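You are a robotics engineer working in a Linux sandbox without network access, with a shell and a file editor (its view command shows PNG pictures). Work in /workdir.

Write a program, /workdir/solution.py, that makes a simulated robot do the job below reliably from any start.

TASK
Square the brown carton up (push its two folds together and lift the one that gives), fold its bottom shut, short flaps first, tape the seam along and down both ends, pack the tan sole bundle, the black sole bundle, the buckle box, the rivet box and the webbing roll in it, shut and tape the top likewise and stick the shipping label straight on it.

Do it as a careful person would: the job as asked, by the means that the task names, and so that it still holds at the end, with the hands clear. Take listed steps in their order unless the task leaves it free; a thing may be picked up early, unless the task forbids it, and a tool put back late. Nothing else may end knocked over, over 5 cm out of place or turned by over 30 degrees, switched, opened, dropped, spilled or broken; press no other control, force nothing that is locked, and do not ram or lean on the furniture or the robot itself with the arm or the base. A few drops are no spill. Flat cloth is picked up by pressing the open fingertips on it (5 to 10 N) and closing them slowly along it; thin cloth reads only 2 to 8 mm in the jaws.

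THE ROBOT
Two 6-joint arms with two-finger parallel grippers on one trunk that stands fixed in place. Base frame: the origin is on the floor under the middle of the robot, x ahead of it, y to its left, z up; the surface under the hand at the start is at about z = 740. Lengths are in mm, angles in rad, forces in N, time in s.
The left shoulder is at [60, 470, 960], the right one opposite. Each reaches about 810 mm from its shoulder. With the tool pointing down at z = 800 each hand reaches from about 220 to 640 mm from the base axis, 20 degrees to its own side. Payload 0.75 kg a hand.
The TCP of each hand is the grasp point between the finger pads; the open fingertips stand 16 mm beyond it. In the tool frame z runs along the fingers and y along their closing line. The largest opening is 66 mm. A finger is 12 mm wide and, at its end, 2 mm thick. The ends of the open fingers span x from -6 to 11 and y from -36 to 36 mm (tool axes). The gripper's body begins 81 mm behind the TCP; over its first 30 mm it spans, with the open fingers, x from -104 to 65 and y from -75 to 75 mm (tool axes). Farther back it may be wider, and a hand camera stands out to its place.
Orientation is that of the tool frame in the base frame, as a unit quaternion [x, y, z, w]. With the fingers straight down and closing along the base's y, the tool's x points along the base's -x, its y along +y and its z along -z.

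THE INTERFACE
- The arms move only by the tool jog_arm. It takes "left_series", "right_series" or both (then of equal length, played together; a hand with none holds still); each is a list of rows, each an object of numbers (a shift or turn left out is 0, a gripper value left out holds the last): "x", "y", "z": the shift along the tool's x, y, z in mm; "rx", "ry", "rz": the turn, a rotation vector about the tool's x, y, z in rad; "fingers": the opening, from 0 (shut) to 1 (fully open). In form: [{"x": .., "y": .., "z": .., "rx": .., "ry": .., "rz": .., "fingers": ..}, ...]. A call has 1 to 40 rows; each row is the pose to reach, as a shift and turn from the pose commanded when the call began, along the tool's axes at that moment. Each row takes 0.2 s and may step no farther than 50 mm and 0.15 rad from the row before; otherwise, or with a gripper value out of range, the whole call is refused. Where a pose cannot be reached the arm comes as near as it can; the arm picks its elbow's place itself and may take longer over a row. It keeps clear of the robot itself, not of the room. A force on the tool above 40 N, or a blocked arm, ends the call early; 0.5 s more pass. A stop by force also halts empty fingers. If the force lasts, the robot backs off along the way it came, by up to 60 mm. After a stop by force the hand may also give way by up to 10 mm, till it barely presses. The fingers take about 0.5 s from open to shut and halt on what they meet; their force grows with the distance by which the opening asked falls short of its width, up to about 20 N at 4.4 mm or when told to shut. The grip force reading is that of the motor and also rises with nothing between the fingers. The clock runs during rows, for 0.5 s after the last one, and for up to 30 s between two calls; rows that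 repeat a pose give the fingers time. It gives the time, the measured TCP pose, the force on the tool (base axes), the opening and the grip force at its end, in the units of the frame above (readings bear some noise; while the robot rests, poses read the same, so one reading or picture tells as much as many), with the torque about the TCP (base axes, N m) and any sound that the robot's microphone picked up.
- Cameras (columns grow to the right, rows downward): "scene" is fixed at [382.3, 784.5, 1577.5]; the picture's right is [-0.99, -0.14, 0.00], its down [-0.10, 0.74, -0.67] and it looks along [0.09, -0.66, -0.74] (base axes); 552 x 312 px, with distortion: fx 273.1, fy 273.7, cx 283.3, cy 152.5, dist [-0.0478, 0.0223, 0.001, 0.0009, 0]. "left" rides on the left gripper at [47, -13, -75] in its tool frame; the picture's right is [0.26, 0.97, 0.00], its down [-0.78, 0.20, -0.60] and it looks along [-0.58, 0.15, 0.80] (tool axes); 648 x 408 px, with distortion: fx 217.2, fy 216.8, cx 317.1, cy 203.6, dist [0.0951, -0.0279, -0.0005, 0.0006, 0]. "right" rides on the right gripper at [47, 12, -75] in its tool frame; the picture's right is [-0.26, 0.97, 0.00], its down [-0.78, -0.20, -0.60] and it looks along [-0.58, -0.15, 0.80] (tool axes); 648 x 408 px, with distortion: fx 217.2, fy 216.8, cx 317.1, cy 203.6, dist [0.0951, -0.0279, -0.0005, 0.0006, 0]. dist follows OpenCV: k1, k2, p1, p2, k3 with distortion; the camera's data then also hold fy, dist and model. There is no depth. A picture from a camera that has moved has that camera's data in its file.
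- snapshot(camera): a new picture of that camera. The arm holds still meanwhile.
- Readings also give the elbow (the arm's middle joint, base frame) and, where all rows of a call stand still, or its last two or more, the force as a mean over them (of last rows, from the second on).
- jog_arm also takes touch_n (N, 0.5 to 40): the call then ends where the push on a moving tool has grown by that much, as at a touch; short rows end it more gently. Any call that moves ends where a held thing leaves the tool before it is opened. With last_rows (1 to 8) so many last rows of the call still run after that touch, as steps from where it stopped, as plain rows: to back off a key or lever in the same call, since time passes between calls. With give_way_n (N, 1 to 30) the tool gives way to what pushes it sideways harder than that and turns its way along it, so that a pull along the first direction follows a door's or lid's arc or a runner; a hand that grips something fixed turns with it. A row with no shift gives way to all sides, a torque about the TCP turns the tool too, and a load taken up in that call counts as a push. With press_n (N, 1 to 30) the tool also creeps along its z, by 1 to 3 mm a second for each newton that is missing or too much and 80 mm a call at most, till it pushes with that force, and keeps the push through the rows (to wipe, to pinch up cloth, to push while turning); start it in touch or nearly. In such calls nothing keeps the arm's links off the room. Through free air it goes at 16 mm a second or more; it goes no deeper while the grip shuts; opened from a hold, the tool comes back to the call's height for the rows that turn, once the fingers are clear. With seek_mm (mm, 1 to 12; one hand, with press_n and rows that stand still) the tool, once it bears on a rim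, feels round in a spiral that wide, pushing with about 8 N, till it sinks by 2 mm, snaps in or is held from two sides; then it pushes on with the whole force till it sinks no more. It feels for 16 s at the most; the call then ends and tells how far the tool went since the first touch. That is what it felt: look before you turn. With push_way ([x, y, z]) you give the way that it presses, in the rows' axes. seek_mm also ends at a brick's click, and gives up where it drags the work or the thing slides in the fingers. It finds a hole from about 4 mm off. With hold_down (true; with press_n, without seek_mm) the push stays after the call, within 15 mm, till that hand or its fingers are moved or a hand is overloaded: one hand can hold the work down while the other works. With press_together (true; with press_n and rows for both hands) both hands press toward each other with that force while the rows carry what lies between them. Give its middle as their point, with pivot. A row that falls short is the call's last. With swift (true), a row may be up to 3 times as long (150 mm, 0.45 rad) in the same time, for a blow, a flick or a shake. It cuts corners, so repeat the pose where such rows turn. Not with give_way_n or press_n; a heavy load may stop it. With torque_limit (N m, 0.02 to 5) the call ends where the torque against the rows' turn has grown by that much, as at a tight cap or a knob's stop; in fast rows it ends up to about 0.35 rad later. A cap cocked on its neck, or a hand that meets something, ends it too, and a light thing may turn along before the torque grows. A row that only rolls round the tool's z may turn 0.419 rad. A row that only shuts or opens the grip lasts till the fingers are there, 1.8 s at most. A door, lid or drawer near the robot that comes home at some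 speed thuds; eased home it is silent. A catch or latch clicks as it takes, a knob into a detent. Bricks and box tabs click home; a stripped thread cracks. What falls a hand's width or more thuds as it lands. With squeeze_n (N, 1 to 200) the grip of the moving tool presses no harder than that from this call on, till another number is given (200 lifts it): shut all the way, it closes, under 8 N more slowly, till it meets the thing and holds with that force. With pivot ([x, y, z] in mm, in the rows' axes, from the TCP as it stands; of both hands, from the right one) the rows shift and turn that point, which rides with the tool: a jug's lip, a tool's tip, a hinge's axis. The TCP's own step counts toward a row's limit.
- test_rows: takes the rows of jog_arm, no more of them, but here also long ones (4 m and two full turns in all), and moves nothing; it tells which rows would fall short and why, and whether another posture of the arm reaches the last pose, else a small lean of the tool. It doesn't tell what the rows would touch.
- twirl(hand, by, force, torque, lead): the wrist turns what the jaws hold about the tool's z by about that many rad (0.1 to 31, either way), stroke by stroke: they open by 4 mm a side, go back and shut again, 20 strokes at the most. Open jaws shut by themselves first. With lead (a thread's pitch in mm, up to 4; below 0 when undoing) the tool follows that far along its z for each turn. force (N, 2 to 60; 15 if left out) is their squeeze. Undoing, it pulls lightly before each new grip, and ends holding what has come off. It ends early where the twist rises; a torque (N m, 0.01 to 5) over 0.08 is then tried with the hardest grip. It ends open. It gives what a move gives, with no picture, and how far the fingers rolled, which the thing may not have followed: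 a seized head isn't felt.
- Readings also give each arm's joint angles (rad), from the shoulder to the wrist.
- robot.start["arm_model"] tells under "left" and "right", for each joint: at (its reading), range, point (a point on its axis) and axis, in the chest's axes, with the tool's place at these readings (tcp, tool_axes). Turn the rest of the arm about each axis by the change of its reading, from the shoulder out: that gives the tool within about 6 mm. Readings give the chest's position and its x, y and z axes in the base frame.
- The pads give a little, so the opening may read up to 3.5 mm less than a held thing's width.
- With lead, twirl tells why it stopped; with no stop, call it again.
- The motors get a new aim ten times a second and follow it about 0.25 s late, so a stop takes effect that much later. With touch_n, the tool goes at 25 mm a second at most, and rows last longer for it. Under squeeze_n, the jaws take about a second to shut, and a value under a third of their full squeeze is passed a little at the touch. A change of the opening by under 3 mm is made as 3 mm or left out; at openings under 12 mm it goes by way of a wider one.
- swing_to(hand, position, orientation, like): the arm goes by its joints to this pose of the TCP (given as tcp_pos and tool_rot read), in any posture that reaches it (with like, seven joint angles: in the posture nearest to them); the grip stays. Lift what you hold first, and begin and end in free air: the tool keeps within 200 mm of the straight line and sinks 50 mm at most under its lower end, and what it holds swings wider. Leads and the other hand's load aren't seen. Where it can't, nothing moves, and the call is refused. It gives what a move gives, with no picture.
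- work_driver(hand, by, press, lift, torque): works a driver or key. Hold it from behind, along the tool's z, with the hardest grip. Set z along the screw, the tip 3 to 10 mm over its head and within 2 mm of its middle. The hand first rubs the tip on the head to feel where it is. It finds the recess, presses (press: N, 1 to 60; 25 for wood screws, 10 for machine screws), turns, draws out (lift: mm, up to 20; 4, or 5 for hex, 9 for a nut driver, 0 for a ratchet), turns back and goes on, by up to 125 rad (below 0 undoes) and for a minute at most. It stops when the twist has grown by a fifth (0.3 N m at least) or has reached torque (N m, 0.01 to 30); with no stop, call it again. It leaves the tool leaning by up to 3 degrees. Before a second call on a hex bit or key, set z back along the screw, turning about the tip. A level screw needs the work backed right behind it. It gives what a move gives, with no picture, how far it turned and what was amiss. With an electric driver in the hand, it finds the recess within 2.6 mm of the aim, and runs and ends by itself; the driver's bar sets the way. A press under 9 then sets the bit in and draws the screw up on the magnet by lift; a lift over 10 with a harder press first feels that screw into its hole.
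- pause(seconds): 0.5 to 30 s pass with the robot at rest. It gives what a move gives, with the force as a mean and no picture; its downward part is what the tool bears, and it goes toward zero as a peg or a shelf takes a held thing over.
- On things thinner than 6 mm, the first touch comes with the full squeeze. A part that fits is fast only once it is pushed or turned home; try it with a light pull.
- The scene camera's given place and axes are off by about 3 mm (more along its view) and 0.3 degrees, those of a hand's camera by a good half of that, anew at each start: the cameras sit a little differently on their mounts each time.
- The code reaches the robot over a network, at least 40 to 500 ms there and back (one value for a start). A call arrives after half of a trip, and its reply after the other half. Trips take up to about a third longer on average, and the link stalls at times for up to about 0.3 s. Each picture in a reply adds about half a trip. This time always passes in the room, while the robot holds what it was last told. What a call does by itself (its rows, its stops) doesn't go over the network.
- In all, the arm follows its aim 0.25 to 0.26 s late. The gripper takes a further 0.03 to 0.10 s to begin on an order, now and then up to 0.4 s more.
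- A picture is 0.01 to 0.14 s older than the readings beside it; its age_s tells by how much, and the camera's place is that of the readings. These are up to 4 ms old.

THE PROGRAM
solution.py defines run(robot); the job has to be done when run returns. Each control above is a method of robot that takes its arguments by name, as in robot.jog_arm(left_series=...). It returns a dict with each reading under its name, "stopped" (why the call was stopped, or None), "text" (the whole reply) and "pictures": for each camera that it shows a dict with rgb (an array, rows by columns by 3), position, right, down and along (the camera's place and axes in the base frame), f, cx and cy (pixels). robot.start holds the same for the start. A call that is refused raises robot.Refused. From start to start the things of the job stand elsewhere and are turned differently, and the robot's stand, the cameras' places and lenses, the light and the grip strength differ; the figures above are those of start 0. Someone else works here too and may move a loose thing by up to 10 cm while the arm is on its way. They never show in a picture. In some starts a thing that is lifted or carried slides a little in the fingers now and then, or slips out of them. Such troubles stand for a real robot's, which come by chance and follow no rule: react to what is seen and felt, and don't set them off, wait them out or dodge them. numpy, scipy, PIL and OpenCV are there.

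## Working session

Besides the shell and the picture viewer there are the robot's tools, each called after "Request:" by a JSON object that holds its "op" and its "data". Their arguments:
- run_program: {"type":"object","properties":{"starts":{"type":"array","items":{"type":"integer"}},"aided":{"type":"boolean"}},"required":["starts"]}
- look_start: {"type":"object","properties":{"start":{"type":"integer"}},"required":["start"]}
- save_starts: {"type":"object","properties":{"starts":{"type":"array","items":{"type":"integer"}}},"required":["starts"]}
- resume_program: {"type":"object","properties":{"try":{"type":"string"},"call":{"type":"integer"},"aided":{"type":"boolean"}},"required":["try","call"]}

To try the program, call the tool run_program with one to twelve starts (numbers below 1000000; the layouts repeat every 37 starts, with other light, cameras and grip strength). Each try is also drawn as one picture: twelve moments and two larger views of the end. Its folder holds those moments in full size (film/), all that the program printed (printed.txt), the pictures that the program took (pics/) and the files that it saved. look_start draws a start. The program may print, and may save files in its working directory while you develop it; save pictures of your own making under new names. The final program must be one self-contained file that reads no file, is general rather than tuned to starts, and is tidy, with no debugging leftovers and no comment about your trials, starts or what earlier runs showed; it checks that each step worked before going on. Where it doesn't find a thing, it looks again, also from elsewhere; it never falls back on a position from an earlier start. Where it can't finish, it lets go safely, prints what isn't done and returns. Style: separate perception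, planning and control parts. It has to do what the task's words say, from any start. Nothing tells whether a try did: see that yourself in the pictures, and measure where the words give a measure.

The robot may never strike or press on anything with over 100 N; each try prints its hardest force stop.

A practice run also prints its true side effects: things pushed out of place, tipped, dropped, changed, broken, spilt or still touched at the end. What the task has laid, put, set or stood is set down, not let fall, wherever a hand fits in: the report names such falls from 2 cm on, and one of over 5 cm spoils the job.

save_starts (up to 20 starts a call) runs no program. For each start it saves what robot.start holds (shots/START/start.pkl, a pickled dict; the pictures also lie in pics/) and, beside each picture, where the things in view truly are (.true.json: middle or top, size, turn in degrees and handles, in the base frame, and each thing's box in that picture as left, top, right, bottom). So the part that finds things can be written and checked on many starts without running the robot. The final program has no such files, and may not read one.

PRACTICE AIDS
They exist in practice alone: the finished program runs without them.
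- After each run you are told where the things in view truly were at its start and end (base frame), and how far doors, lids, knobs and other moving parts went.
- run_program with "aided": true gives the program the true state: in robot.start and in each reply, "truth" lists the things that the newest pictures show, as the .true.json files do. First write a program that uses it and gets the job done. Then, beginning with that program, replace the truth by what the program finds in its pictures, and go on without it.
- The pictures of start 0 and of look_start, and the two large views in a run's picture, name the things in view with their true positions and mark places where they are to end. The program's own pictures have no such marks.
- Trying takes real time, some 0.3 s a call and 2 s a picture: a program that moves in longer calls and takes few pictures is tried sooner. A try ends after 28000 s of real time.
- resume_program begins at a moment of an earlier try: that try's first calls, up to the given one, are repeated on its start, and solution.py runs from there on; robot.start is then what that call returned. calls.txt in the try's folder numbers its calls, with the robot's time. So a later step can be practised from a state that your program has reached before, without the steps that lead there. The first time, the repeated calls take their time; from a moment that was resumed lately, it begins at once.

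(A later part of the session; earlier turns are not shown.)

```bash
cd /workdir && grep -n "def gun_in_hand" -A 48 src/percept.py; grep -n "GUN_GRIP" src/*.py; grep -n "def lifting_way" -A 22 src/plan.py; grep -n "def gun_at" -B2 -A 22 src/plan.py
```

```text
518:def gun_in_hand(views, T):
519-    """The pose of the held gun, which may have slid or twisted between the fingers, or None if it is not near T."""
520-    def slid(start, p):
521-        return T @ shift(start[0] + p[0] - 175, 0, p[1]) @ ry(start[1] + p[2]) @ shift(175)
522-
523-    def model(start, p):
524-        gun = slid(start, p)
525-        roll = [block(gun @ shift(-107, 60) @ rz(turn), (-53.5, -9.4, -24), (53.5, 9.4, 24)) for turn in range(0, 180, 20)]
526-        return [('orange', roll), looks_of('gun', gun)[1]]
527-
528-    fits = [(start, *fit(views, partial(model, start), np.zeros(3), vec(5, 3, 5), (16, 10, 6, 3, 3)))
529-            for start in product((0, 12, -12, 24, 36), (0, 7, -7))]
530-    start, p, tally = max(fits, key=lambda found: found[2][..., 1].sum())
531-    looked, agreed = tally.sum(axis=(0, 1))
532-    return slid(start, p) @ shift(-3, 0, -3) if agreed >= max(10, 0.27 * looked) else None  # boxes overstate rounded parts
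533-
534-
535-def search_things(views, names, bench, middle):
536-    """The poses of those of the named things that show within reach of a place."""
537-    views = [view.without(bench.carton.solids()) for view in views]
538-    found = search_goods(views, names, middle, bench.things(*names))
539-    if 'gun' in names:
540-        found['gun'] = search_gun(views, middle)
541-    if 'label' in names:
542-        found['label'] = search_label(views, bench.boards['left'])
543-    found = {name: refine(views, name, bench.grounded(name, T)) for name, T in found.items() if T is not None}
544-    return {name: T for name, T in found.items() if T is not None}
545-
546-
547-class Eyes:
548-    """Makes views out of pictures, allowing for the errors of the arms and the cameras.
549-
550-    Each camera's errors begin with its mount's shift and turn; a hand's go on with its arm's joints and stand."""
551-
552-    HAND_SPREAD = vec(1.6, 1.6, 1.6, 0.2, 0.2, 0.2, 0.8, 0.45, 0.4, 2.5, 1.4, 3.5, 4.0, 4.0, 2.5, 0.25, 0.25)
553-    SPREADS = {'left': HAND_SPREAD, 'right': HAND_SPREAD, 'scene': vec(3.0, 3.0, 5.0, 0.35, 0.35, 0.35)}
554-    JOINTS, ROLL, STAND = slice(6, 12), 11, slice(12, 17)
555-
556-    def __init__(self, arms):
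557-        self.arms = arms
558-        self.errors = {camera: 0 * spread for camera, spread in self.SPREADS.items()}
559-        self.balances = {}
560-
561-    def view(self, camera, picture):
562-        view = View(picture, self.balances.get(camera))
563-        view.camera, view.mount = camera, view.pose
564-        if camera in SIDE:
565-            arm = self.arms[camera]
566-            hand = forward(camera, arm.q, stand(camera))
src/dev_old.py:101:    U=L.pose@inv(GUN_GRIP); t=spy.now.get('red tape gun'); B=inv(b.rim)@U
src/dev_old.py:102:    s=f'{spy.n:3d} {tag} roller {B[:3,3].round()} lean {np.degrees(np.arctan2(-B[0,0],-B[2,0])):.0f} lag{(U[:3,3]-(L.goal@inv(GUN_GRIP))[:3,3]).round()} F{(inv(b.rim)[:3,:3]@L.force).round()} w{L.width:.1f}'
src/job.py:748:            pick_up(rig, 'left', 'gun', lambda: (np.eye(4), GUN_GRIP), 46, 200)
src/plan.py:458:GUN_GRIP = tool((-172, 33, -12), (sin(35), 0, -cos(35)), (1, 0, 0))
src/plan.py:490:    return (carton.legs or carton.x > 365) and ease('left', [carton.rim @ T @ GUN_GRIP for T in ways], [], 22) > 0.1
src/plan.py:499:    gun, hand = ([box for T in guns for box in boxes(T)] for boxes in (partial(boxes_of, 'gun'), lambda T: hand_boxes(T @ GUN_GRIP, 22)))
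461:def lifting_way(bench, name, lying, grip):
462-    """The hand's way up with a thing.
463-
464-    Lying flat in the air the gun would twist in the fingers, so it is raised on its nose and then carried upright."""
465-    if name != 'gun':
466-        return [shift(z=48) @ lying @ grip]
467-
468-    upright = level(420, bench.carton.y + 310, 45, 900) @ gun_at(0, 0, 0) @ grip
469-
470-    def way(turn, about):
471-        raised = [lying @ shift(184 * cos(pitch) - 172 - pitch / 2, 33, -29) @ shift(-about) @ rz(turn * min(1, pitch / 21))
472-                  @ shift(about) @ ry(pitch) @ shift(-12, -33, 29) @ grip for pitch in range(0, 57, 7)]
473-        return raised + [frame(between(raised[-1], upright, 0.25)[:3, :3], raised[-1][:3, 3] + (-20, 15, 100)), upright]
474-
475-    gun = place(inv(grip), np.concatenate([skin(box, 15.0) for box in boxes_of('gun', np.eye(4))]))
476-    others = bench.things('gun') + bench.carton.solids()
477-    ways = [way(turn, about) for turn in (20, 35, 0, -6, 50) for about in (60, 0, 120, 184)]
478-    return choose('left', [way for way in ways if min(gap(place(T, gun), others) for T in way[2:]) > 5],
479-                  lambda way: way[1:], others, 22, what='raise the gun')
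480-
481-
482-def gun_at(along, height, lean):
483-    """In the rim's frame: the gun with its roller there and its handle leaning forward."""
480-
481-
482:def gun_at(along, height, lean):
483-    """In the rim's frame: the gun with its roller there and its handle leaning forward."""
484-    return shift(along, 0, height) @ ry(lean) @ frame(np.column_stack([(0, 0, -1), (-1, 0, 0), (0, 1, 0)]), 0)
485-
486-
487-def gun_reaches(carton):
488-    """Whether the left arm can take the gun to both ends of the seam, the near one without meeting the robot's own stand."""
489-    ways = [gun_at(*station) for station in ((-150, -43, 0), (108, 14, 60), (134, 6, 77), (126, -36, 77))]
490-    return (carton.legs or carton.x > 365) and ease('left', [carton.rim @ T @ GUN_GRIP for T in ways], [], 22) > 0.1
491-
492-
493-def holding_shut(bench):
494-    """The open right hand's way down on the long flaps, a fingertip on each.
495-
496-    It lands square enough to the seam to miss the gap between them, and then swings its arm out of the gun's way."""
497-    rim = bench.carton.rim
498-    guns = [rim @ gun_at(*station) for station in ((-150, -43, 0), (-120, 12, 2), (-70, 14, 5))]
499-    gun, hand = ([box for T in guns for box in boxes(T)] for boxes in (partial(boxes_of, 'gun'), lambda T: hand_boxes(T @ GUN_GRIP, 22)))
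500-
501-    def room(way):
502-        forearm = place(chain('right', posture('right', way[-1]))[1], FOREARM_SKIN)
503-        return min(gap(forearm, gun) - 8, gap(forearm, hand, 28) - 24, gap(hand_points(way[-1], 66), gun) + 1)
504-
```

```bash
cd /workdir && cat src/control.py
```

```text
# ======================================================================
# Control: soft arms made to follow poses
# ======================================================================

FRICTION_BAND = vec(0.005, 0.010, 0.008, 0.003, 0.0023, 0.005)
SAG = np.array([[0, 0, 0, 0], [0.0165, 0.010, 0.0024, 0], [0, 0.0098, 0.0022, 0],
                [0, 0, 0.009, 0], [0, 0, 0.005, 0], [0, 0, 0, 0]])
COMPLIANCE = vec(0.0105, 0.0035, 0.003, 0.022, 0.0125, 0.012)
LOADS = {'gun': (4.0, (-130, 45, 0)), 'label': (0.0, (0, 0, 0))}
ROW_TIME, ROW_SHIFT, ROW_TURN, LONGEST_SHIFT, LONGEST_TURN = 0.2, 32.0, 0.10, 46.0, 0.14


def in_steps(ways, step, turn, least=1, about=TIP):
    """Equally long lists of poses, filled in alike so that no step is longer than given."""
    filled = {side: way[:1] for side, way in ways.items()}
    for k in range(len(next(iter(ways.values()))) - 1):
        gaps = np.array([as_six(inv(way[k]) @ way[k + 1]) for way in ways.values()])
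        count = max(least, int(np.ceil(max(np.linalg.norm(gaps[:, :3], axis=1).max() / step,
                                           np.linalg.norm(gaps[:, 3:], axis=1).max() / turn))))
        for side, way in ways.items():
            filled[side] += [between(way[k], way[k + 1], i / count, about) for i in range(1, count + 1)]
    return filled


def row(change, fingers):
    values = dict(zip(('x', 'y', 'z', 'rx', 'ry', 'rz'), as_six(change).tolist()))
    return values if fingers is None else {**values, 'fingers': float(np.clip(fingers / 66.0, 0, 1))}


class Arm:
    """One arm: turns wanted tool poses into commands that allow for sag and joint friction."""

    def __init__(self, side, reading):
        self.side = side
        self.offset = np.zeros(6)
        self.bias = np.zeros(6)
        self.way = np.zeros(6)
        self.push = np.zeros(3)
        self.goal, self.adrift = None, False
        self.carry()
        self.read(reading)
        self.rejoin()

    def read(self, reading):
        self.q = np.delete(reading[self.side + '_joint angles'], 2)
        self.force = np.array(reading[self.side + '_wrist_force'])
        self.width = reading[self.side + '_grip_width']

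    def sag(self, q):
        """How far the joints yield to gravity, to the load and to the push that the hand is to give."""
        axes, points, links = joint_axes(self.side, q)
        torque = (np.cross(axes, place(links[3], self.push_at) - points) @ self.push
                  + np.cross(axes, place(links[3], self.weight_at) - points)[:, 2] * self.weight) / 1000
        return (SAG * gravity_levers(self.side, q)).sum(1) - COMPLIANCE * torque

    @property
    def pose(self):
        """Where the tool is believed to be."""
        return forward(self.side, self.q + self.offset)

    @property
    def lag(self):
        """How far the fingertips are from where they were sent."""
        return tip_of(self.pose) - tip_of(self.goal)

    def boxes(self):
        """Boxes round the arm and what it holds."""
        return (hand_boxes(self.pose, self.width) + limb_solids(self.side, self.q)[:2]
                + [place(self.pose, box) for box in self.load])

    def carry(self, name=None, held=np.eye(4), way_up=()):
        """Tell what the hand has taken, that thing's pose in the tool's frame, and the hand's way up from where it belongs."""
        self.holds, self.held, self.way_up = name, held, way_up
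        self.resting = way_up[-1] if name == 'gun' else home(self.side)
        self.weight, middle = LOADS.get(name, (1.5 * bool(name), (0, 0, 18)))
        self.weight_at, self.push_at = place(held, middle), held[:3, 3] if name == 'gun' else vec(0, 0, TIP)

    @property
    def load(self):
        return boxes_of(self.holds, self.held) if self.holds else []

    def rejoin(self, command=None):
        """Take the present place as the goal, as after a stop."""
        self.goal, self.q_goal = self.pose, self.q.copy()
        self.command = forward(self.side, self.aim(self.q)) if command is None else command
        self.push = np.zeros(3)

    def aim(self, q):
        """The joint command that brings the readings to q."""
        return q - self.sag(q) + FRICTION_BAND * self.way + self.bias

    def postures(self, poses):
        """The joint readings to aim for along a list of poses."""
        q, found = self.q_goal + self.offset, []
        for T in poses:
            after = nearest_posture(self.side, T, q)
            if after is None or joint_margin(after) < 0.03 or np.abs(after - q).max() > 0.9:
                raise Trouble(f'the {self.side} arm cannot reach {np.round(T[:3, 3])}')
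            q = after
            found.append(q - self.offset)
        return found

    def commands(self, poses, pushes):
        """The poses to command, beginning with the present command, for the hand to pass through these."""
        found = [self.command]
        for T, q, self.push in zip(poses, self.postures(poses), pushes):
            self.way = np.clip(self.way + (q - self.q_goal) / 0.0015, -1, 1)
            self.goal, self.q_goal, self.command = T, q, forward(self.side, self.aim(q))
            found.append(self.command)
        return found

    def correct(self, offset, base):
        """From now on take the joints to stand this much beyond their readings, and the shoulder to be at `base`."""
        self.command = base @ inv(STANDS[self.side]) @ self.command
        self.offset, STANDS[self.side] = offset, base
        self.goal = forward(self.side, self.q_goal + offset)

    def learn(self, gain):
        """Fold the error left after a move through free air into later commands."""
        self.bias += gain * np.clip(self.q_goal - self.q, -0.05, 0.05) * (np.abs(self.way) == 1)
        self.q_goal = self.q.copy()


class Rig:
    """Both arms and the cameras."""

    def __init__(self, robot):
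        self.robot = robot
        self.arms = {side: Arm(side, robot.start) for side in SIDE}
        self.eyes = Eyes(self.arms)
        self.reply = robot.start
        self.bench = None
        self.set_down, self.again = {}, False

    def take(self, reply):
        self.reply = reply
        for arm in self.arms.values():
            arm.read(reply)

    def look(self, camera):
        return self.eyes.view(camera, self.robot.snapshot(camera=camera)['pictures'][camera])

    def calibrate(self, views, things, reaches):
        """Fit the errors of the arms and cameras to views of some things; returns the poses of those."""
        things = self.eyes.calibrate(views, things, reaches)
        for side, arm in self.arms.items():
            error = self.eyes.errors[side]
            arm.correct(np.radians(error[Eyes.JOINTS]), stand(side, error[Eyes.STAND]))
        return things

    def play(self, tracks, fingers=None, push=None, **options):
        """Run equally long lists of poses, one row each.

        `push` gives, for a hand, the force that it is to exert by the last row, or one for each row."""
        fingers = fingers if isinstance(fingers, dict) else dict.fromkeys(tracks, fingers)
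        for side, track in tracks.items():
            self.arms[side].postures(track)
        ways = {}
        for side, track in tracks.items():
            arm = self.arms[side]
            wanted = np.array((push or {}).get(side, arm.push), float)
            ways[side] = arm.commands(track, wanted if wanted.ndim == 2 else np.linspace(arm.push, wanted, len(track) + 1)[1:])
        ways = in_steps(ways, LONGEST_SHIFT, LONGEST_TURN, about=0)
        for first in range(0, len(next(iter(ways.values()))) - 1, 40):
            series = {side + '_series': [row(inv(way[first]) @ T, fingers.get(side)) for T in way[first + 1:first + 41]]
                      for side, way in ways.items()}
            try:
                self.take(self.robot.jog_arm(**series, **options))
            except self.robot.Refused as refusal:
                for side, way in ways.items():
                    self.arms[side].rejoin(way[first])
                raise Trouble(f'a move was refused: {refusal}')
            stopped = self.reply['stopped'] or ('short of its goal' if 'out of reach' in self.reply['text'] else None)
            if stopped:
                for side in tracks:
                    self.arms[side].rejoin()
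                    self.arms[side].adrift = True
                raise Trouble(f'a move was stopped: {stopped}')

    def move(self, left=None, right=None, speed=160.0, free=False, fingers=None, rows=1, push=None, **options):
        """Go through waypoints with one hand or both in step; `free` says that nothing is touched at the end."""
        ways = {side: way if isinstance(way, list) else [way]
                for side, way in (('left', left), ('right', right)) if way is not None}
        count = max(len(way) for way in ways.values())
        ways = {side: [self.arms[side].goal] + way + way[-1:] * (count - len(way)) for side, way in ways.items()}
        step = min(ROW_SHIFT, speed * ROW_TIME)
        change = max([np.linalg.norm(force - self.arms[side].push) for side, force in (push or {}).items()], default=0)
        ways = in_steps(ways, step, min(ROW_TURN, step / 100), max(rows, int(change / count / 3) + 1))
        self.play({side: way[1:] for side, way in ways.items()}, fingers, push, **options)
        for side in ways if free else ():
            self.arms[side].learn(0.7)

    def go(self, side, way, **options):
        self.move(**{side: way}, **options)

    def travel(self, side, T, fingers=None):
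        """Go round all that is known to a pose in free air."""
        arm, other = self.arms[side], self.arms[OTHER[side]]
        widths = arm.width, arm.width if fingers is None else fingers
        shapes = [thinned(np.concatenate([hand_points(np.eye(4), width)] + [skin(box, 12.0) for box in arm.load]), 12.0)
                  for width in widths]
        out, rest = route(side, arm.q_goal + arm.offset, posture(side, T), shapes, self.bench.obstacles() + other.boxes(), arm.resting)
        if len(out) > 2 and (arm.adrift or abs(widths[0] - widths[1]) > 4):
            self.follow(side, out)
            out = out[-1:]
        self.anchor(side)
        self.follow(side, out + rest[1:], fingers)
        self.anchor(side)
        arm.learn(0.7)

    def anchor(self, side):
        """Rows only tell changes, and a stop leaves it unknown what they start from; so give the pose outright, in free air."""
        arm = self.arms[side]
        if arm.adrift:
            T = stand(side) @ inv(STANDS[side]) @ arm.command
            with suppress(self.robot.Refused):
                self.take(self.robot.swing_to(hand=side, position=T[:3, 3].tolist(), like=list(self.reply[side + '_joint angles']),
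                                              orientation=Rotation.from_matrix(T[:3, :3]).as_quat().tolist()))
                arm.adrift = bool(self.reply['stopped'])

    def follow(self, side, way, fingers=None):
        """Pass through postures at an even pace."""
        poses = [forward(side, q) for q in way]
        steps = np.array([as_six(inv(A) @ B) for A, B in zip(poses, poses[1:])])
        rows = np.r_[0, np.cumsum(np.maximum(np.linalg.norm(steps[:, :3], axis=1) / ROW_SHIFT,
                                             np.linalg.norm(steps[:, 3:], axis=1) / ROW_TURN))]
        times = np.linspace(0, rows[-1], int(rows[-1]) + 2)[1:]
        track = [forward(side, q) for q in np.column_stack([np.interp(times, rows, joint) for joint in np.transpose(way)])]
        self.play({side: track}, fingers, {side: np.zeros((len(track), 3))})

    def settle(self, *sides):
        """Work off the remaining error of hands that hang free."""
        for _ in range(3):
            late = [side for side in sides if np.linalg.norm(self.arms[side].lag) > 1.5]
            if not late:
                break
            self.move(**{side: self.arms[side].goal for side in late}, free=True)

    def rehearse(self, starts, ends, tolerance=1.0, speed=25.0):
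        """Repeat a short approach through free air, correcting it each time, until it ends at the right height."""
        for _ in range(5):
            self.move(**{side: [starts[side], ends[side]] for side in ends}, speed=speed)
            if all(abs(self.arms[side].lag[2]) < tolerance for side in ends):
                break
            for side in ends:
                self.arms[side].learn(0.9)

    def wait(self, seconds):
        self.take(self.robot.pause(seconds=seconds))

    def grip(self, squeeze=200.0, **widths):
        """Open or shut hands and wait until the fingers have come to rest."""
        for _ in range(4):
            before = {side: self.arms[side].width for side in widths}
            self.take(self.robot.jog_arm(**{side + '_series': [row(np.eye(4), width)] * 2 for side, width in widths.items()},
                                         squeeze_n=squeeze))
            if all(min(abs(self.arms[side].width - value) for value in (before[side], widths[side] or -9)) < 1.5 for side in widths):
                break
```

```bash
cd /workdir && ls runs | tail -30; ls runs/097_start408 | head; cat runs/097_start408/printed.txt; cat pics.py; cat t53.py; sed -n 1,60p src/dev.py
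```

```text
091_start327
091_start330
092_start324
093_start324
094_start324
095_start324
096_start370
096_start372
096_start375
096_start378
096_start381
096_start384
096_start387
096_start390
096_start393
096_start396
096_start399
096_start402
097_start408
097_start410
097_start413
097_start416
097_start419
097_start422
097_start428
097_start431
097_start434
097_start437
097_start440
097_start442
calls.txt
film
film.png
pics
printed.txt
solution.py
Trouble: the gun has twisted in the fingers
Trouble: a move was stopped: stopped in row 32 (left hand): the held thing left the tool; the commanded pose is now the measured one
Trouble: the gun is not to be seen
Trouble: the gun is not to be seen
Not done: taping the top, sticking the label on
"""pics.py RUN lo hi [cams] [width] : montage of a final run's pictures"""
import cv2,glob,numpy as np,sys,os
run,lo,hi=sys.argv[1],int(sys.argv[2]),int(sys.argv[3]); cams=sys.argv[4] if len(sys.argv)>4 else 'lrs'; W=int(sys.argv[5]) if len(sys.argv)>5 else 324
fs=sorted(glob.glob(f'/workdir/runs/{run}/pics/*.png'),key=lambda p:int(os.path.basename(p).split('_')[0]))
fs=[f for f in fs if lo<=int(os.path.basename(f).split('_')[0])<=hi and os.path.basename(f).split('_')[1][0] in cams]
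print([os.path.basename(f)[:-4] for f in fs]); H=W*408//648; c=max(1,1300//W)
ims=[cv2.putText(cv2.resize(cv2.imread(f),(W,H),interpolation=cv2.INTER_AREA),os.path.basename(f)[:-4],(3,H-4),0,.5,(0,255,255),1) for f in fs][:24]
while len(ims)%c: ims.append(ims[0]*0)
cv2.imwrite('/workdir/v/a.png',np.vstack([np.hstack(ims[i:i+c]) for i in range(0,len(ims),c)]))
from vlib import *
import collections
out=collections.defaultdict(list)
for run in sys.argv[1:]:
    for s in load(run):
        if s['cam']!='right' or not s['state'] or not s['state']['bench']: continue
        b=s['state']['bench']; holds=s['state']['arms']['right']['holds']
        if s['tag']=='put_in' and not holds and s['reading']['right_tcp_pos'][2]>850 and abs(s['reading']['right_tcp_pos'][1]-b['carton'][2])<120:
            v=view_of(s); c=unplain(b['carton'])
            for n in ['black sole bundle']:
                inside=n in b['packed'] or n in b.get('taken',{}) and n not in b['places']
                if inside and n in b['packed']: continue
                colour,_,size,height=MARKS[n]; colour=colour.split()[-1]
                grid=place(c.rim,np.dstack(np.meshgrid(np.arange(-104,105,3.0),np.arange(-75,76,3.0),0,indexing='ij')))[...,:2]
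                votes=evidence([v],colour,TABLE_Z+20+height,grid)
                out[n,inside].append([9*np.sum(votes>t)/np.prod(size) for t in (0.2,0.5,0.65,0.74)])
np.set_printoptions(precision=2)
for k,r in sorted(out.items()): print(k,len(r),np.min(r,0) if k[1] else np.max(r,0))


import pickle, os, sys, time, traceback
from copy import deepcopy
np.set_printoptions(precision=1, suppress=True, linewidth=250)
RESUME, MOCK, AID, UNTIL, main = None, False, False, 99, None
T0 = time.time()
def log(*a):
    line = f'{spy.n:4d} {spy.t:4.0f}s {(time.time() - T0) / 60:4.1f}m ' + ' '.join(map(str, a))
    if MOCK == 2: print(line)
    open('log.txt', 'a').write(line + '\n')
def say(*a):
    log(*a)
    if MOCK != 2: print(spy.n, *a)
class Spy:
    """dev proxy: counts calls, logs replies and state"""
    def __init__(s, robot):
        s.r = robot; s.Refused = robot.Refused; s.start = robot.start; s.n = 0; s.t = 0; s.truth = {}; s.log = []; s.rig = None; s.now = {}; s.tag = ''; s.shear = 2.0; s.inhand = {}
    def see(s, r, name):
        s.now = {t['name']: t for t in r.get('truth', [])}; s.t = r.get('t', s.t)
        held = [{'gun': 'red tape gun', 'label': 'shipping label'}.get(a.holds, a.holds) for a in s.rig.arms.values()] if s.rig else []
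        for n, t in s.now.items():
            if n in s.truth and n not in held and not n.startswith('brown') and 'centre' in t and not (s.rig.bench and n in s.rig.bench.packed):
                d = np.subtract(t['centre'], s.truth[n]['centre'])
                if np.linalg.norm(d) > 4: log('   MOVED', n, d, t['centre'], t['yaw'], t['tilt'])
        for h, a in s.rig.arms.items() if s.rig and 'left_joint angles' in r else ():
            t = s.now.get({'gun': 'red tape gun'}.get(a.holds, a.holds))
            if not a.holds: s.inhand.pop(h, None)
            elif t:
                U = inv(forward(h, np.delete(r[h + '_joint angles'], 2) + a.offset)); p = place(U, t['centre'])
                if h not in s.inhand or np.linalg.norm(p - s.inhand[h]) > 5 and not a.push.any(): log('   INHAND', a.holds, (p - place(a.held, (-141, 50, 0) if a.holds == 'gun' else (0, 0, GOODS[a.holds][2] / 2))).round(), 'tilt', t['tilt'], 'w', r[h + '_grip_width']); s.inhand[h] = p
        s.truth.update(s.now)
        if MOCK: return
        pics = r.get('pictures', {})
        for c, p in pics.items(): cv2.imwrite(f'p{s.n:03d}_{c}.png', np.ascontiguousarray(p['rgb'][:, :, ::-1]))
        e = {k: v for k, v in r.items() if k != 'pictures'}
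        e['cams'] = {c: {k: v for k, v in p.items() if k != 'rgb'} for c, p in pics.items()}
        s.log.append(dict(n=s.n, name=name, tag=s.tag, reply=e, state=state() if s.rig and (pics or name != 'snapshot') else None))
        extra = [l for l in r.get('text', '').split('\n') if not l.startswith(('t:', 'left_', 'right_', 'chest', 'left joints', 'right joints', 'taken'))]
        extra = [l for l in extra if l and not (l.startswith('stops so far') and not r['stopped'])]
        if extra and name != 'start': log('   !!', ' / '.join(extra)[:230])
    def __getattr__(s, name):
        def call(**kw):
            r = getattr(s.r, name)(**kw); s.n += 1; s.see(r, name); return r
        return call
def plain(c): return (type(c).__name__, c.x, c.y, c.yaw, c.shear, c.legs, dict(c.flaps))
def unplain(p): return globals()[p[0]](*p[1:])
def state():
    b = g.bench and dict(g.bench.__dict__, views=None, seen_at=None, carton=plain(g.bench.carton), last_seen=plain(g.bench.last_seen))
    return deepcopy(dict(bench=b, arms={h: a.__dict__ for h, a in g.arms.items()}, eyes={k: v for k, v in g.eyes.__dict__.items() if k != 'arms'}, stands=STANDS))
def restore(g, st):
    for h, d in st['arms'].items(): g.arms[h].__dict__.update(deepcopy(d))
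    g.eyes.__dict__.update(st['eyes']); STANDS.update(st['stands'])
    if st['bench']:
        g.bench = object.__new__(Bench); g.bench.taken = {}; g.bench.__dict__.update(deepcopy(st['bench']), carton=unplain(st['bench']['carton']), last_seen=unplain(st['bench']['last_seen']))
def mark(name):
    if not MOCK: pickle.dump(dict(n=spy.n, state=state(), truth=spy.truth, step=spy.step), open(f'mark_{name}.pkl', 'wb')); pickle.dump(spy.log, open('log.pkl', 'wb'))
def show(*sides, tag=''):
    log(tag, *[f'{h[0]} tip{tip_of(a.pose).round().astype(int)} lag{a.lag.round().astype(int)} F{a.force.round().astype(int)} w{a.width:.0f}' for h in sides for a in [g.arms[h]]])
def ang(T=None):
```

```bash
cd /workdir && sed -n 60,210p src/dev.py
```

```text
def ang(T=None):
    for n, t in (spy.now if T is None else T).items():
        if n.endswith(('left wall', 'right wall')): return t['now']
        if n.endswith('back wall'): return 180 - t['now']
    return -1
def tcarton(T=None):
    """true carton frame from truth entries"""
    T = spy.now if T is None else T
    a = ang(T)
    if a < 0: a = spy.shear
    spy.shear = a
    fl = {(n.split()[3], n.split()[2]): t['now'] for n, t in T.items() if n.endswith('flap')}
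    pl = carton_plates(a, fl); A, B, U, V = [], [], [], []
    ys = dict(front=(0, 1, 0), left=(0, -cos(a), sin(a)), back=(0, -1, 0), right=(0, cos(a), -sin(a)))
    for n, t in T.items():
        w = n.split()
        if n == 'brown carton': A.append(pl['front'].mean(0)); B.append(t['centre'])
        elif n.endswith('wall') and w[0] == 'brown': A.append(pl[w[2]].mean(0)); B.append(t['centre']); U.append((-1, 0, 0)); V.append(t['axis'])
        elif n.endswith('flap'): A.append(pl[w[3], w[2]].mean(0)); B.append(t['centre']); U.append(vec(*ys[w[2]]) * (1 if w[3] == 'bottom' else -1)); V.append(t['axis'])
    if len(A) < 2: return None
    A, B = np.array(A), np.array(B, float)
    M = (B - B.mean(0)).T @ (A - A.mean(0)) + 3000 * np.array(V).T @ np.array(U)
    u, _, vt = np.linalg.svd(M); Rm = u @ np.diag([1, 1, np.linalg.det(u @ vt)]) @ vt
    return frame(Rm, B.mean(0) - Rm @ A.mean(0))
def tbox(T=None):
    """carton from truth"""
    C = tcarton(T)
    if C is None: return None
    a = spy.shear; m = place(C, tube_middle(a)); up = 'bottom' if C[2, 0] < 0 else 'top'
    if abs(C[2, 0]) < 0.7: c = Tube(*C[:2, 3], heading(C), a); c.tilt = np.degrees(np.arccos(min(1, C[2, 2]))); c.up = C[2, 3] - 740; return c
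    fl = {n.split()[2]: t['now'] for n, t in spy.truth.items() if n.endswith(up + ' flap')}
    yaw = np.degrees(np.arctan2(C[1, 1], C[0, 1])); fl = {**dict.fromkeys(WALLS, 0.0), **fl}
    if up == 'top': fl = dict(fl, front=fl['back'], back=fl['front']); a = 180 - a
    if abs(wrap(yaw - 70)) > 90: yaw = wrap(yaw + 180); fl = dict(front=fl['back'], back=fl['front'], left=fl['right'], right=fl['left'])
    c = Carton(m[0], m[1], yaw, a, up == 'bottom', fl); c.tilt = np.degrees(np.arccos(min(1, abs(C[2, 0])))); c.up = m[2] - c.middle[2]; return c
def tell(c):
    if c is None: return '-'
    return (f"{'T' if isinstance(c, Tube) else 'L' if c.legs else 'U'} {c.x:.0f},{c.y:.0f} h{c.yaw:.1f} sh{c.shear:.0f} " + ('' if isinstance(c, Tube) else ' '.join(f'{k[0]}{c.flaps[k]:.0f}' for k in WALLS))
            + (f' tilt{c.tilt:.0f} up{c.up:.0f}' if hasattr(c, 'tilt') and (c.tilt > 1.5 or abs(c.up) > 2) else ''))
def tthing(n, T=None):
    t = (spy.truth if T is None else T).get({'gun': 'red tape gun', 'label': 'shipping label'}.get(n, n))
    if t is None: return None
    if n == 'gun': return level(*t['centre'][:2], t['yaw'], 778) @ shift(141, -50, 0)
    return level(*t['centre'][:2], t['yaw'] + 90, t['centre'][2] - (GOODS[n][2] / 2 if n in GOODS else 0))
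def off(n, A):
    B = tthing(n)
    if A is None or B is None: return 'none' if A is None else f'{A[:3, 3].round()} {heading(A):.0f}'
    at = (-141, 50, 0) if n == 'gun' else (0, 0, 0)
    return np.r_[place(A, at) - place(B, at), 0 if 'roll' in n else wrap(heading(A) - heading(B), 180)].round().astype(int).tolist()
def pg():
    """believed and true roller place in the rim frame"""
    L, b = g.arms['left'], g.bench.carton
    U = L.pose @ L.held; t = spy.now.get('red tape gun'); B = inv(b.rim) @ U
    s = f'   roller {B[:3,3].round()} lean {np.degrees(np.arctan2(-B[0,0],-B[2,0])):.0f} lag{(inv(b.rim)[:3,:3]@(U[:3,3]-(L.goal@L.held)[:3,3])).round()} F{(inv(b.rim)[:3,:3]@L.force).round()} w{L.width:.1f}'
    c = tbox()
    if t and c:
        c0, h = (place(inv(c.rim), p) for p in (t['centre'], t['handles'][0])); d = h - c0; l = np.degrees(np.arctan2(d[0], d[2]) - np.arctan2(18, 93))
        s += f" TRUE {(c0-gun_at(0,0,l)[:3,:3]@(-141,50,0)).round()} lean {l:.0f} {tell(c)}"
    log(s)
def wrapped(name, before=None, after=None, owner=None):
    f = getattr(owner, name) if owner else globals()[name]
    def w(*a, **k):
        if before: before(*a, **k)
        r = f(*a, **k)
        if after:
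            r2 = after(r, *a, **k); r = r if r2 is None else r2
        return r
    setattr(owner, name, w) if owner else globals().__setitem__(name, w)
def instrument():
    for n in ('shift_flat open_tube stand_carton bend fold_short_flap fold_long_flaps flip pick_up put_back put_in peel_label lay_label wipe_label recover look_for').split():
        def before(rig, *a, n=n, **k):
            spy.tag = n; mark(f'{spy.n}'); log('>', n, *[x if isinstance(x, (str, tuple)) else tell(x) for x in a if isinstance(x, (str, tuple, Carton))])
        wrapped(n, before, lambda r, *a, **k: None if MOCK else log('  done', tell(tbox())))
    wrapped('plan_flip', None, lambda r, b, c, goal: log('   flip to', tell(goal), r[1], f'{r[2]:.2f}'))
    wrapped('choose_hand', None, lambda r, o, poses, obst, w, what: log('   grip', r[0], r[1][1][:3, 2].round(2), r[1][1][:3, 3].round(), r[1][1][:3, 0].round(1), f'ease {ease(r[0], poses(r[1]), obst, w):.2f}'))
    wrapped('choose', None, lambda r, *a, **k: log('   lean', r) if k.get('what') == 'bend the tube' else None)
    wrapped('plan_long_flaps', None, lambda r, *a: log('   longs', r[0], [(round(np.degrees(np.arcsin(abs(G[0][1, 2])))), *G[1:3]) for G in r[1].values()], r[2]))
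    for n in ('choose_both',):
        wrapped(n, None, lambda r, *a, **k: log('   chose', str(r if isinstance(r, dict) else r[0])[:110]) if 'array' not in str(r if isinstance(r, dict) else r[0]) else None)
    if MOCK: return
    def found(r, views, expected):
        t = tbox(); log(f'  SEEN {tell(r[0])} ({r[1]:.2f}) TRUE {tell(t)}')
        if t and AID:
            c = r[0]; e = [np.hypot(c.x - t.x, c.y - t.y) / 8, abs(wrap(c.yaw - t.yaw)) / 4, abs(c.shear - t.shear) / 8] + [abs(c.flaps[k] - t.flaps[k]) / 8 for k in LONG] + [(c.flaps[k] > 50) != (t.flaps[k] > 50) for k in SHORT]
            if max(e) >= 1 or r[1] <= 0.55 or type(c) != type(t) or c.legs != t.legs: say('AIDED carton'); return t, 1.0
    wrapped('find_carton', None, found)
    wrapped('shut_flaps', None, lambda r, t: log('   SHUT', tell(t.bench.carton), 'TRUE', tell(tbox())), Taping)
    def refined(r, views, n, T, *a):
        log('  refine', n, off(n, r), 'from', off(n, T))
    wrapped('refine', None, refined)
    wrapped('lies_in', None, lambda r, v, c, n: log('   in', n, r, (spy.truth[n]['centre'], spy.truth[n]['tilt']) if n in spy.truth else ''))
    wrapped('card_share', None, lambda r, view, c: log(f'   share {view.camera} {r:.2f}', tell(tbox()) if view.camera == 'scene' else ''))
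    wrapped('tape_contrasts', None, lambda r, *a: log('   tape', ' '.join(f'{v:.1f}' for v in r)))
    wrapped('roll', None, lambda *a, **k: pg(), Taping)
    wrapped('grip', None, lambda r, rig, *a, **k: show(*[h for h in SIDE if h in k], tag='   grip'), Rig)
    wrapped('wait', None, lambda r, rig, *a: show(*SIDE, tag='   held ' + tell(tbox())), Rig)
    wrapped('lifting_way', None, lambda r, b, n, T, G: log('   turn', round(heading(r[8] @ inv(G) @ ry(-56)) - heading(T))) if n == 'gun' else None)
    def ingun(r, views, T):
        t = spy.now.get('red tape gun'); s = ''
        if t: c, h = place(inv(T), t['centre']), place(inv(T), t['handles'][0]); s = f'TRUE {c[0] + 141:.0f} {c[2] + (c[2] - h[2]) * 141 / 93:.0f}'
        log('   gun', None if r is None else (inv(T) @ r)[:3, 3].round(), s)
    wrapped('gun_in_hand', None, ingun)
    def calibrated(r, rig, *a):
        t = tbox(spy.truth); F = r['flat'] @ shift(y=80)
        log('  cal', *[f'{n[:5]}{off(n, T)}' for n, T in r.items() if n in BELONGS['left'] + BELONGS['right']], f'flat {F[:2,3]} {heading(F):.1f} TRUE {tell(t)} edge {r["edge"][0,3]:.0f}')
    wrapped('calibrate', None, calibrated, Rig)
def run(robot):
    global g, spy
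    spy = Spy(robot); g = Rig(spy); spy.step = 0; spy.see(robot.start, 'start'); spy.rig = g; instrument()
    if RESUME:
        m = pickle.load(open(f'/workdir/runs/{RESUME[0]}/mark_{RESUME[1]}.pkl', 'rb'))
        restore(g, m['state']); spy.n, spy.step, spy.truth = m['n'], m['step'], dict(m['truth'], **({} if MOCK else spy.truth))
        if 'left_joint angles' not in g.reply: g.reply = dict(g.reply, t=-1)
    if MOCK: robot.adopt(g)
    try:
        if main: return main()
        for spy.step in range(spy.step, min(UNTIL, len(STEPS))):
            what, step = STEPS[spy.step]; log('==', spy.step, what); mark(f's{spy.step}')
            def logged(rig):
                try: step(rig)
                except Trouble as e:
                    log('TROUBLE', e, [f.name for f in traceback.extract_tb(sys.exc_info()[2]) if f.name not in ('w', 'logged', 'expect')]); print(spy.n, end=' '); raise
            if not carry_out(g, logged, 1 if MOCK else 4): say('GAVE UP', what); break
        else: say('finished')
        if g.bench and UNTIL > 20: carry_out(g, clear_hands)
    except Trouble as e: say('TROUBLE', e)
    finally:
        log('end'); mark('end')
def why(side, poses, obstacles, width, tips=0):
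    for k, T in enumerate(poses):
        f = inverse(side, T); st = np.linalg.norm(T[:3, 3] - HAND * T[:3, 2] - shoulder(side))
        boxes = obstacles[k] if isinstance(obstacles[0], list) else obstacles; P = hand_points(T, width, tips)
        gs = [gap(P, [b]) for b in boxes]; j = int(np.argmin(gs)); i = int(np.argmin([gap(p[None], [boxes[j]]) for p in P]))
        print(f'  {side[0]}{k} st{st:.0f}', np.degrees(f[0]).round() if f else None, f'gap {gs[j]:.0f} box{j}', boxes[j].mean(0).round(), 'hand pt', place(inv(T), P[i]).round())
def explain():
    """print why the options of the last failed choice fail"""
    f = best_of; fails = []
    def w(side, options, poses_of, obstacles, width, tips=0.0):
        r = f(side, options, poses_of, obstacles, width, tips)
        if r[0] is None:
            o = max(options, key=lambda o: ease(side, poses_of(o), obstacles, width, tips, -9))
            fails.append((spy.n, ease(side, poses_of(o), obstacles, width, tips, -9), str(o)[:60].replace('\n', ''), side, poses_of(o), obstacles, width, tips))
        return r
    globals()['best_of'] = w
    def tell_why(*a):
        for side in SIDE:
            last = [x for x in fails if x[0] == fails[-1][0] and x[3] == side]
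            if last: x = max(last, key=lambda x: x[1]); print(' option', x[2]); why(*x[3:])
    wrapped('recover', tell_why)
```

```bash
cd /workdir && ls runs/097_start408/pics | sort -n | tail -40 | tr '\n' ' '; echo; tail -70 runs/097_start408/calls.txt | cut -c1-120 | awk '{print $1,$2,$3,$4,$5,$6}' | tr '\n' ';'; f=$(ls runs/097_start408/pics/*right.json | tail -1); cat $f | head -40; grep -n "def looks_of" -A 25 src/percept.py; grep -n "def fit" -A 45 src/percept.py
```

```text
682_scene.json 682_scene.png 684_left.json 684_left.png 686_left.json 686_left.png 688_left.json 688_left.png 690_left.json 690_left.png 692_left.json 692_left.png 694_left.json 694_left.png 696_left.json 696_left.png 698_left.json 698_left.png 706_left.json 706_left.png 707_right.json 707_right.png 708_scene.json 708_scene.png 710_left.json 710_left.png 712_left.json 712_left.png 714_left.json 714_left.png 716_left.json 716_left.png 718_left.json 718_left.png 720_left.json 720_left.png 722_left.json 722_left.png 724_left.json 724_left.png 
626 1230.4 s jog_arm  ;627 1230.7 s snapshot  ;628 1231.2 s snapshot  ;629 1234.4 s jog_arm  ;630 1236.5 s jog_arm  ;631 1244.9 s jog_arm  ;632 1247.3 s jog_arm  ;633 1248.4 s swing_to  ;634 1251.8 s jog_arm  ;635 1252.8 s jog_arm  ;636 1255.3 s jog_arm  ;637 1256.5 s jog_arm  ;638 1258.0 s jog_arm  ;639 1260.3 s pause  ;640 1261.8 s jog_arm  ;641 1263.2 s jog_arm  ;642 1267.1 s jog_arm  ;643 1271.5 s jog_arm  ;644 1271.8 s snapshot  ;645 1272.3 s snapshot  ;646 1272.8 s snapshot  ;647 1278.8 s jog_arm  ;648 1279.1 s snapshot  ;649 1281.9 s jog_arm  ;650 1282.3 s snapshot  ;651 1285.7 s jog_arm  ;652 1286.0 s snapshot  ;653 1289.1 s jog_arm  ;654 1289.5 s snapshot  ;655 1294.0 s jog_arm  ;656 1294.3 s snapshot  ;657 1297.1 s jog_arm  ;658 1297.5 s snapshot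  ;659 1299.9 s jog_arm  ;660 1300.2 s snapshot  ;661 1303.4 s jog_arm  ;662 1303.8 s snapshot  ;663 1305.1 s jog_arm  ;664 1306.3 s jog_arm  ;665 1307.8 s jog_arm  ;666 1309.0 s jog_arm  ;667 1310.4 s jog_arm  ;668 1316.4 s jog_arm  ;669 1317.7 s jog_arm  ;670 1318.2 s snapshot  ;671 1318.7 s snapshot  ;672 1319.2 s snapshot  ;673 1323.0 s jog_arm  ;674 1323.4 s snapshot  ;675 1326.2 s jog_arm  ;676 1326.5 s snapshot  ;677 1330.1 s jog_arm  ;678 1330.5 s snapshot  ;679 1333.5 s jog_arm  ;680 1333.8 s snapshot  ;681 1338.4 s jog_arm  ;682 1338.7 s snapshot  ;683 1341.6 s jog_arm  ;684 1341.9 s snapshot  ;685 1344.3 s jog_arm  ;686 1344.6 s snapshot  ;687 1347.6 s jog_arm  ;688 1348.0 s snapshot  ;689 1349.3 s jog_arm  ;690 1350.5 s jog_arm  ;691 1352.0 s jog_arm  ;692 1353.2 s jog_arm  ;693 1354.6 s jog_arm  ;694 1358.7 s jog_arm  ;695 1362.3 s jog_arm  ;{"position": [266.9, -328.0, 983.1], "right": [0.2563, 0.4137, 0.8735], "down": [0.7851, -0.6162, 0.0615], "along": [0.5637, 0.6701, -0.4828], "f": 217.2, "cx": 317.1, "cy": 203.6, "fy": 216.8, "dist": [0.0951, -0.0279, -0.0005, 0.0006, 0], "model": "radial", "age_s": 0.041}416:def looks_of(name, T):
417-    """The coloured parts of a thing."""
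418-    if name in BOARD_SIZES:
419-        return [('board', [board_solid(name, T)])]
420-    if name == 'flat':
421-        return [('board', [place(T @ shift(y=WIDTH / 2), plate) for plate in FLAT.values()])]
422-    if name == 'edge':
423-        return [('table', [block(T, (0, -500, -0.1), (12, 500, 0))])]
424-    if name == 'gun':
425-        return [('red', [disc(T @ shift(-107, 60, 25), 35.7)]), ('red', [block(T, (-293, 23, -16.5), (-166, 43, 16.5))])]
426-    if name == 'label':
427-        return [('white', boxes_of(name, T))]
428-    colour, middle, (length, width), height = MARKS[name]
429-    if length == width:
430-        return [(colour, [disc(T @ shift(z=z), width / 2) for z in (2, height)])]
431-    return [(colour, [block(T @ shift(*middle), (-length / 2, -width / 2, 1), (length / 2, width / 2, height))])]
432-
433-
434-def moved_by(T, change):
435-    """A pose shifted and turned on the table."""
436-    return shift(*change[:2]) @ T @ rz(change[2])
437-
438-
439-def patch(middle, half, cell):
440-    return np.dstack(np.meshgrid(*[np.arange(m - half, m + half, cell) for m in middle[:2]], indexing='ij'))
441-
224:def fit(views, model, guess, spread, reaches, cameras=None):
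225-    """Adjust parameters until the model's outlines lie on the colour steps in the views.
226-
227-    `model(p)` lists (colour, boxes); `cameras(p)`, if given, lists the views' poses.  The parameters are
228-    expected within `spread` of zero.  Returns them and, for each view and part, how many outline points were looked at and how many agree."""
229-    p = np.array(guess, float)
230-    for reach in reaches:
231-        parts, marks = model(p), []
232-        for v, view in enumerate(views):
233-            view.pose = cameras(p)[v] if cameras else view.pose
234-            for k, (colour, solids) in enumerate(parts):
235-                pairs, share, normal = view.outline(solids)
236-                if len(pairs):
237-                    pixels = view.project(along_edges(np.concatenate(solids), pairs, share))[0]
238-                    found, clear = view.find_steps(colour, pixels, normal, reach)
239-                    marks.append((v, k, len(pairs), pairs[clear], share[clear], normal[clear], found[clear]))
240-
241-        def misses(p):
242-            corners = [np.concatenate(solids) for _, solids in model(p)]
243-            poses = cameras(p) if cameras else [None] * len(views)
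244-            return [((views[v].project(along_edges(corners[k], pairs, share), poses[v])[0] - found) * normal).sum(axis=1)
245-                    for v, k, _, pairs, share, normal, found in marks] + [np.zeros(0)]
246-
247-        for _ in range(2):
248-            miss = np.concatenate(misses(p))
249-            slopes = np.column_stack([(np.concatenate(misses(p + d)) - miss) * 100 for d in np.diag(spread) / 100])
250-            move, scale = np.zeros(len(p)), max(0.7, reach / 6)
251-            for _ in range(8):
252-                weight = 0.2 / (1 + ((miss + slopes @ move) / scale) ** 2) ** 2 / scale ** 2
253-                move = -np.linalg.solve(slopes.T @ (slopes * weight[:, None]) + np.eye(len(p)),
254-                                        slopes.T @ (weight * miss) + p / spread)
255-            p = p + move * spread
256-    tally = np.zeros((len(views), len(parts), 2))
257-    for (v, k, count, *_), miss in zip(marks, misses(p)):
258-        tally[v, k] = count, (np.abs(miss) < 2).sum()
259-    for v, view in enumerate(views):
260-        view.pose = cameras(p)[v] if cameras else view.pose
261-    return p, tally
262-
263-
264-# The carton's frame: origin under the middle of its front wall's outside; x from the bottom to the top
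265-# opening, y along that wall towards the fold it shares with the left wall, z into the tube.
266-CARD, LENGTH, WIDTH, HEIGHT, FLAP = 3.5, 220.0, 160.0, 101.0, 80.0
267-WALLS, LONG, SHORT = ('front', 'left', 'back', 'right'), ('front', 'back'), ('right', 'left')
268-
269-
--
375:    def fitted(yaws):
376-        T = level(*best_rectangle(votes, BOARD_SIZES[side], allowed, yaws=yaws)[0])
377-        change, tally = fit(views, lambda change: looks_of(side, moved_by(T, change)), np.zeros(3), vec(20, 20, 6), (16, 10, 6))
378-        return tally[..., 1].sum(), moved_by(T, change)
379-
380-    return max(map(fitted, (range(-44, 45, 4), range(48, 135, 4))), key=lambda found: found[0])[1]
381-
382-
383-def search_table(views):
384-    """Rough poses of the flat carton, the boards to either side of it and the table's near edge."""
385-    flat, table = search_flat(views), evidence(views, 'table')
386-    table[within(np.r_[flat[:2, 3], heading(flat)], np.add(FLAT_SIZE, 16))] = 1
387-    found = {side: search_board(views, side, -table, WORK_AREA & (SIDE[side] * (GRID[..., 1] - flat[1, 3]) > 150)) for side in SIDE}
388-    rise = np.convolve(table[:, np.abs(GRID[0, :, 1]) < 550].mean(axis=1), vec(1, 1, 1, -1, -1, -1), 'same')
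389-    return {**found, 'flat': flat, 'edge': level(GRID[5 + rise[5:60].argmax(), 0, 0], 0, 0)}
390-
391-
392-GOODS = {'tan sole bundle': (142, 54, 38), 'black sole bundle': (129, 49, 38), 'buckle box': (75, 48, 36),
393-         'rivet box': (60, 42, 32), 'webbing roll': (54, 54, 25)}
394-BOARD_Z, GUN_Z, LABEL_Z = 749.0, 778.0, 824.0
395-LABEL_SIZE = (114.0, 76.0)
396-BELONGS = {'left': ['gun', 'label'], 'right': list(GOODS)}
397-
398-# What marks each thing out: colour, middle, size on the table and height.  A sole's band lies towards its heel.
399-MARKS = {'buckle box': ('green', (0, 0), (75, 48), 36), 'rivet box': ('yellow', (0, 0), (60, 42), 32),
400-         'webbing roll': ('blue', (0, 0), (54, 54), 25), 'tan sole bundle': ('red', (-17, 0), (22, 47), 38),
401-         'black sole bundle': ('white on black', (-15, 0), (22, 43), 38)}
402-
403-
404-def boxes_of(name, T):
405-    """Boxes round one of the goods, the label or the gun.
406-
407-    The frame of the first two lies under their middle, x along their length.  The gun's lies in the middle of its
408-    roller, x towards its nose, y towards the roll, z along the axles."""
409-    if name == 'gun':
410-        return [block(T, (-160, 27, -29), (-54, 95, 29)), block(T, (-141, 8, -29), (-73, 114, 29)),
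411-                block(T, (-54, -14, -29), (12, 45, 29)), block(T, (-296, 21, -17), (-160, 45, 17))]
412-    length, width, height = (*LABEL_SIZE, 0.1) if name == 'label' else GOODS[name]
413-    return [block(T, (-length / 2, -width / 2, 0), (length / 2, width / 2, height))]
414-
415-
416-def looks_of(name, T):
417-    """The coloured parts of a thing."""
418-    if name in BOARD_SIZES:
419-        return [('board', [board_solid(name, T)])]
420-    if name == 'flat':
--
504:    def fitted(lit, along):
505-        start = T @ shift(along)
506-        change, tally = fit(lit, lambda change: looks_of(name, moved_by(start, change)), np.zeros(3), vec(8, 8, 6), reaches)
507-        return tally[..., 1].sum() * (0.85 if along else 1), tally.sum(axis=0), moved_by(start, change)
508-
509-    alongs = (0, 10, -10, 20, -20) if name == 'gun' or name.endswith('box') else (0,)
510-    for lit in (views, [view.brightened() for view in views]):
511-        _, tally, found = max((fitted(lit, along) for along in alongs), key=lambda tried: tried[0])
512-        (looked, agreed), (first_looked, first_agreed) = tally.sum(axis=0), tally[0]
513-        if agreed >= max(6, 0.3 * looked) and first_agreed >= 0.2 * first_looked:
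514-            return found
515-    return None
516-
517-
518-def gun_in_hand(views, T):
519-    """The pose of the held gun, which may have slid or twisted between the fingers, or None if it is not near T."""
520-    def slid(start, p):
521-        return T @ shift(start[0] + p[0] - 175, 0, p[1]) @ ry(start[1] + p[2]) @ shift(175)
522-
523-    def model(start, p):
524-        gun = slid(start, p)
525-        roll = [block(gun @ shift(-107, 60) @ rz(turn), (-53.5, -9.4, -24), (53.5, 9.4, 24)) for turn in range(0, 180, 20)]
526-        return [('orange', roll), looks_of('gun', gun)[1]]
527-
528-    fits = [(start, *fit(views, partial(model, start), np.zeros(3), vec(5, 3, 5), (16, 10, 6, 3, 3)))
529-            for start in product((0, 12, -12, 24, 36), (0, 7, -7))]
530-    start, p, tally = max(fits, key=lambda found: found[2][..., 1].sum())
531-    looked, agreed = tally.sum(axis=(0, 1))
532-    return slid(start, p) @ shift(-3, 0, -3) if agreed >= max(10, 0.27 * looked) else None  # boxes overstate rounded parts
533-
534-
535-def search_things(views, names, bench, middle):
536-    """The poses of those of the named things that show within reach of a place."""
537-    views = [view.without(bench.carton.solids()) for view in views]
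538-    found = search_goods(views, names, middle, bench.things(*names))
539-    if 'gun' in names:
540-        found['gun'] = search_gun(views, middle)
541-    if 'label' in names:
542-        found['label'] = search_label(views, bench.boards['left'])
543-    found = {name: refine(views, name, bench.grounded(name, T)) for name, T in found.items() if T is not None}
544-    return {name: T for name, T in found.items() if T is not None}
545-
546-
547-class Eyes:
548-    """Makes views out of pictures, allowing for the errors of the arms and the cameras.
549-
--
715:def fit_carton(views, carton, reaches):
716-    """The carton fitted to the views from a near guess, and the share of its outline that agrees."""
717-    def shaped(p):
718-        return carton.changed({name: carton.flaps[name] + change for name, change in zip(WALLS, p[4:])},
719-                              x=carton.x + p[0], y=carton.y + p[1], yaw=carton.yaw + p[2], shear=carton.shear + p[3])
720-
721-    spread = vec(15, 15, 8, 0.1 if carton.shear < 5 else 6, *[0.1 if isinstance(carton, Tube) else 6] * 4)
722-    p, tally = fit(views, lambda p: [('card', shaped(p).solids())], np.zeros(8), spread, reaches)
723-    looked, agreed = tally.sum(axis=(0, 1))
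724-    return shaped(p), agreed / (looked + 10)
725-
726-
727-def find_carton(views, expected):
728-    """Where and how the carton stands, and how well that agrees with the views."""
729-    def guesses():
730-        yield expected
731-        others = [expected.changed(dict.fromkeys(LONG, angle)) for angle in (50.0, 0.0)] + [expected.changed(shear=62.0)]
732-        for shape in [expected] + others * (not isinstance(expected, Tube)):
733-            found = search_carton(views, shape)
734-            yield from (found.changed(yaw=found.yaw + turn) for turn in (0, 7, -7))
735-
736-    best = (expected, 0.0)
737-    for guess in guesses():
738-        shaped = search_shape(views, fit_carton(views, guess, (16, 10, 6))[0])
739-        best = max(best, fit_carton(views, shaped, (10, 6, 4, 3)), key=lambda found: found[1])
740-        if best[1] > 0.73:
741-            break
742-    return best
743-
744-
745-def lies_in(view, carton, name):
746-    """Whether the colour of one of the goods shows inside the open carton."""
747-    colour, _, size, height = MARKS[name]
748-    if name == 'black sole bundle':  # in there its band is no whiter than the gloss on the tan one
749-        colour, size = 'black', GOODS[name][:2]
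750-    inside = np.dstack(np.meshgrid(np.arange(-104, 105, 3.0), np.arange(-75, 76, 3.0), 0, indexing='ij'))
751-    votes = evidence([view], colour, TABLE_Z + 20 + height, place(carton.rim, inside)[..., :2])
752-    return 9 * np.sum(votes > 0.2) > 0.12 * np.prod(size)
753-
754-
755-def card_share(view, carton):
756-    """The share of the carton's visible outline area that shows card; 1 if too little of it is in view."""
757-    shown = view.colour('card')[silhouette(view, carton.solids())]
758-    return shown.mean() if len(shown) > 1500 else 1.0
759-
760-
```

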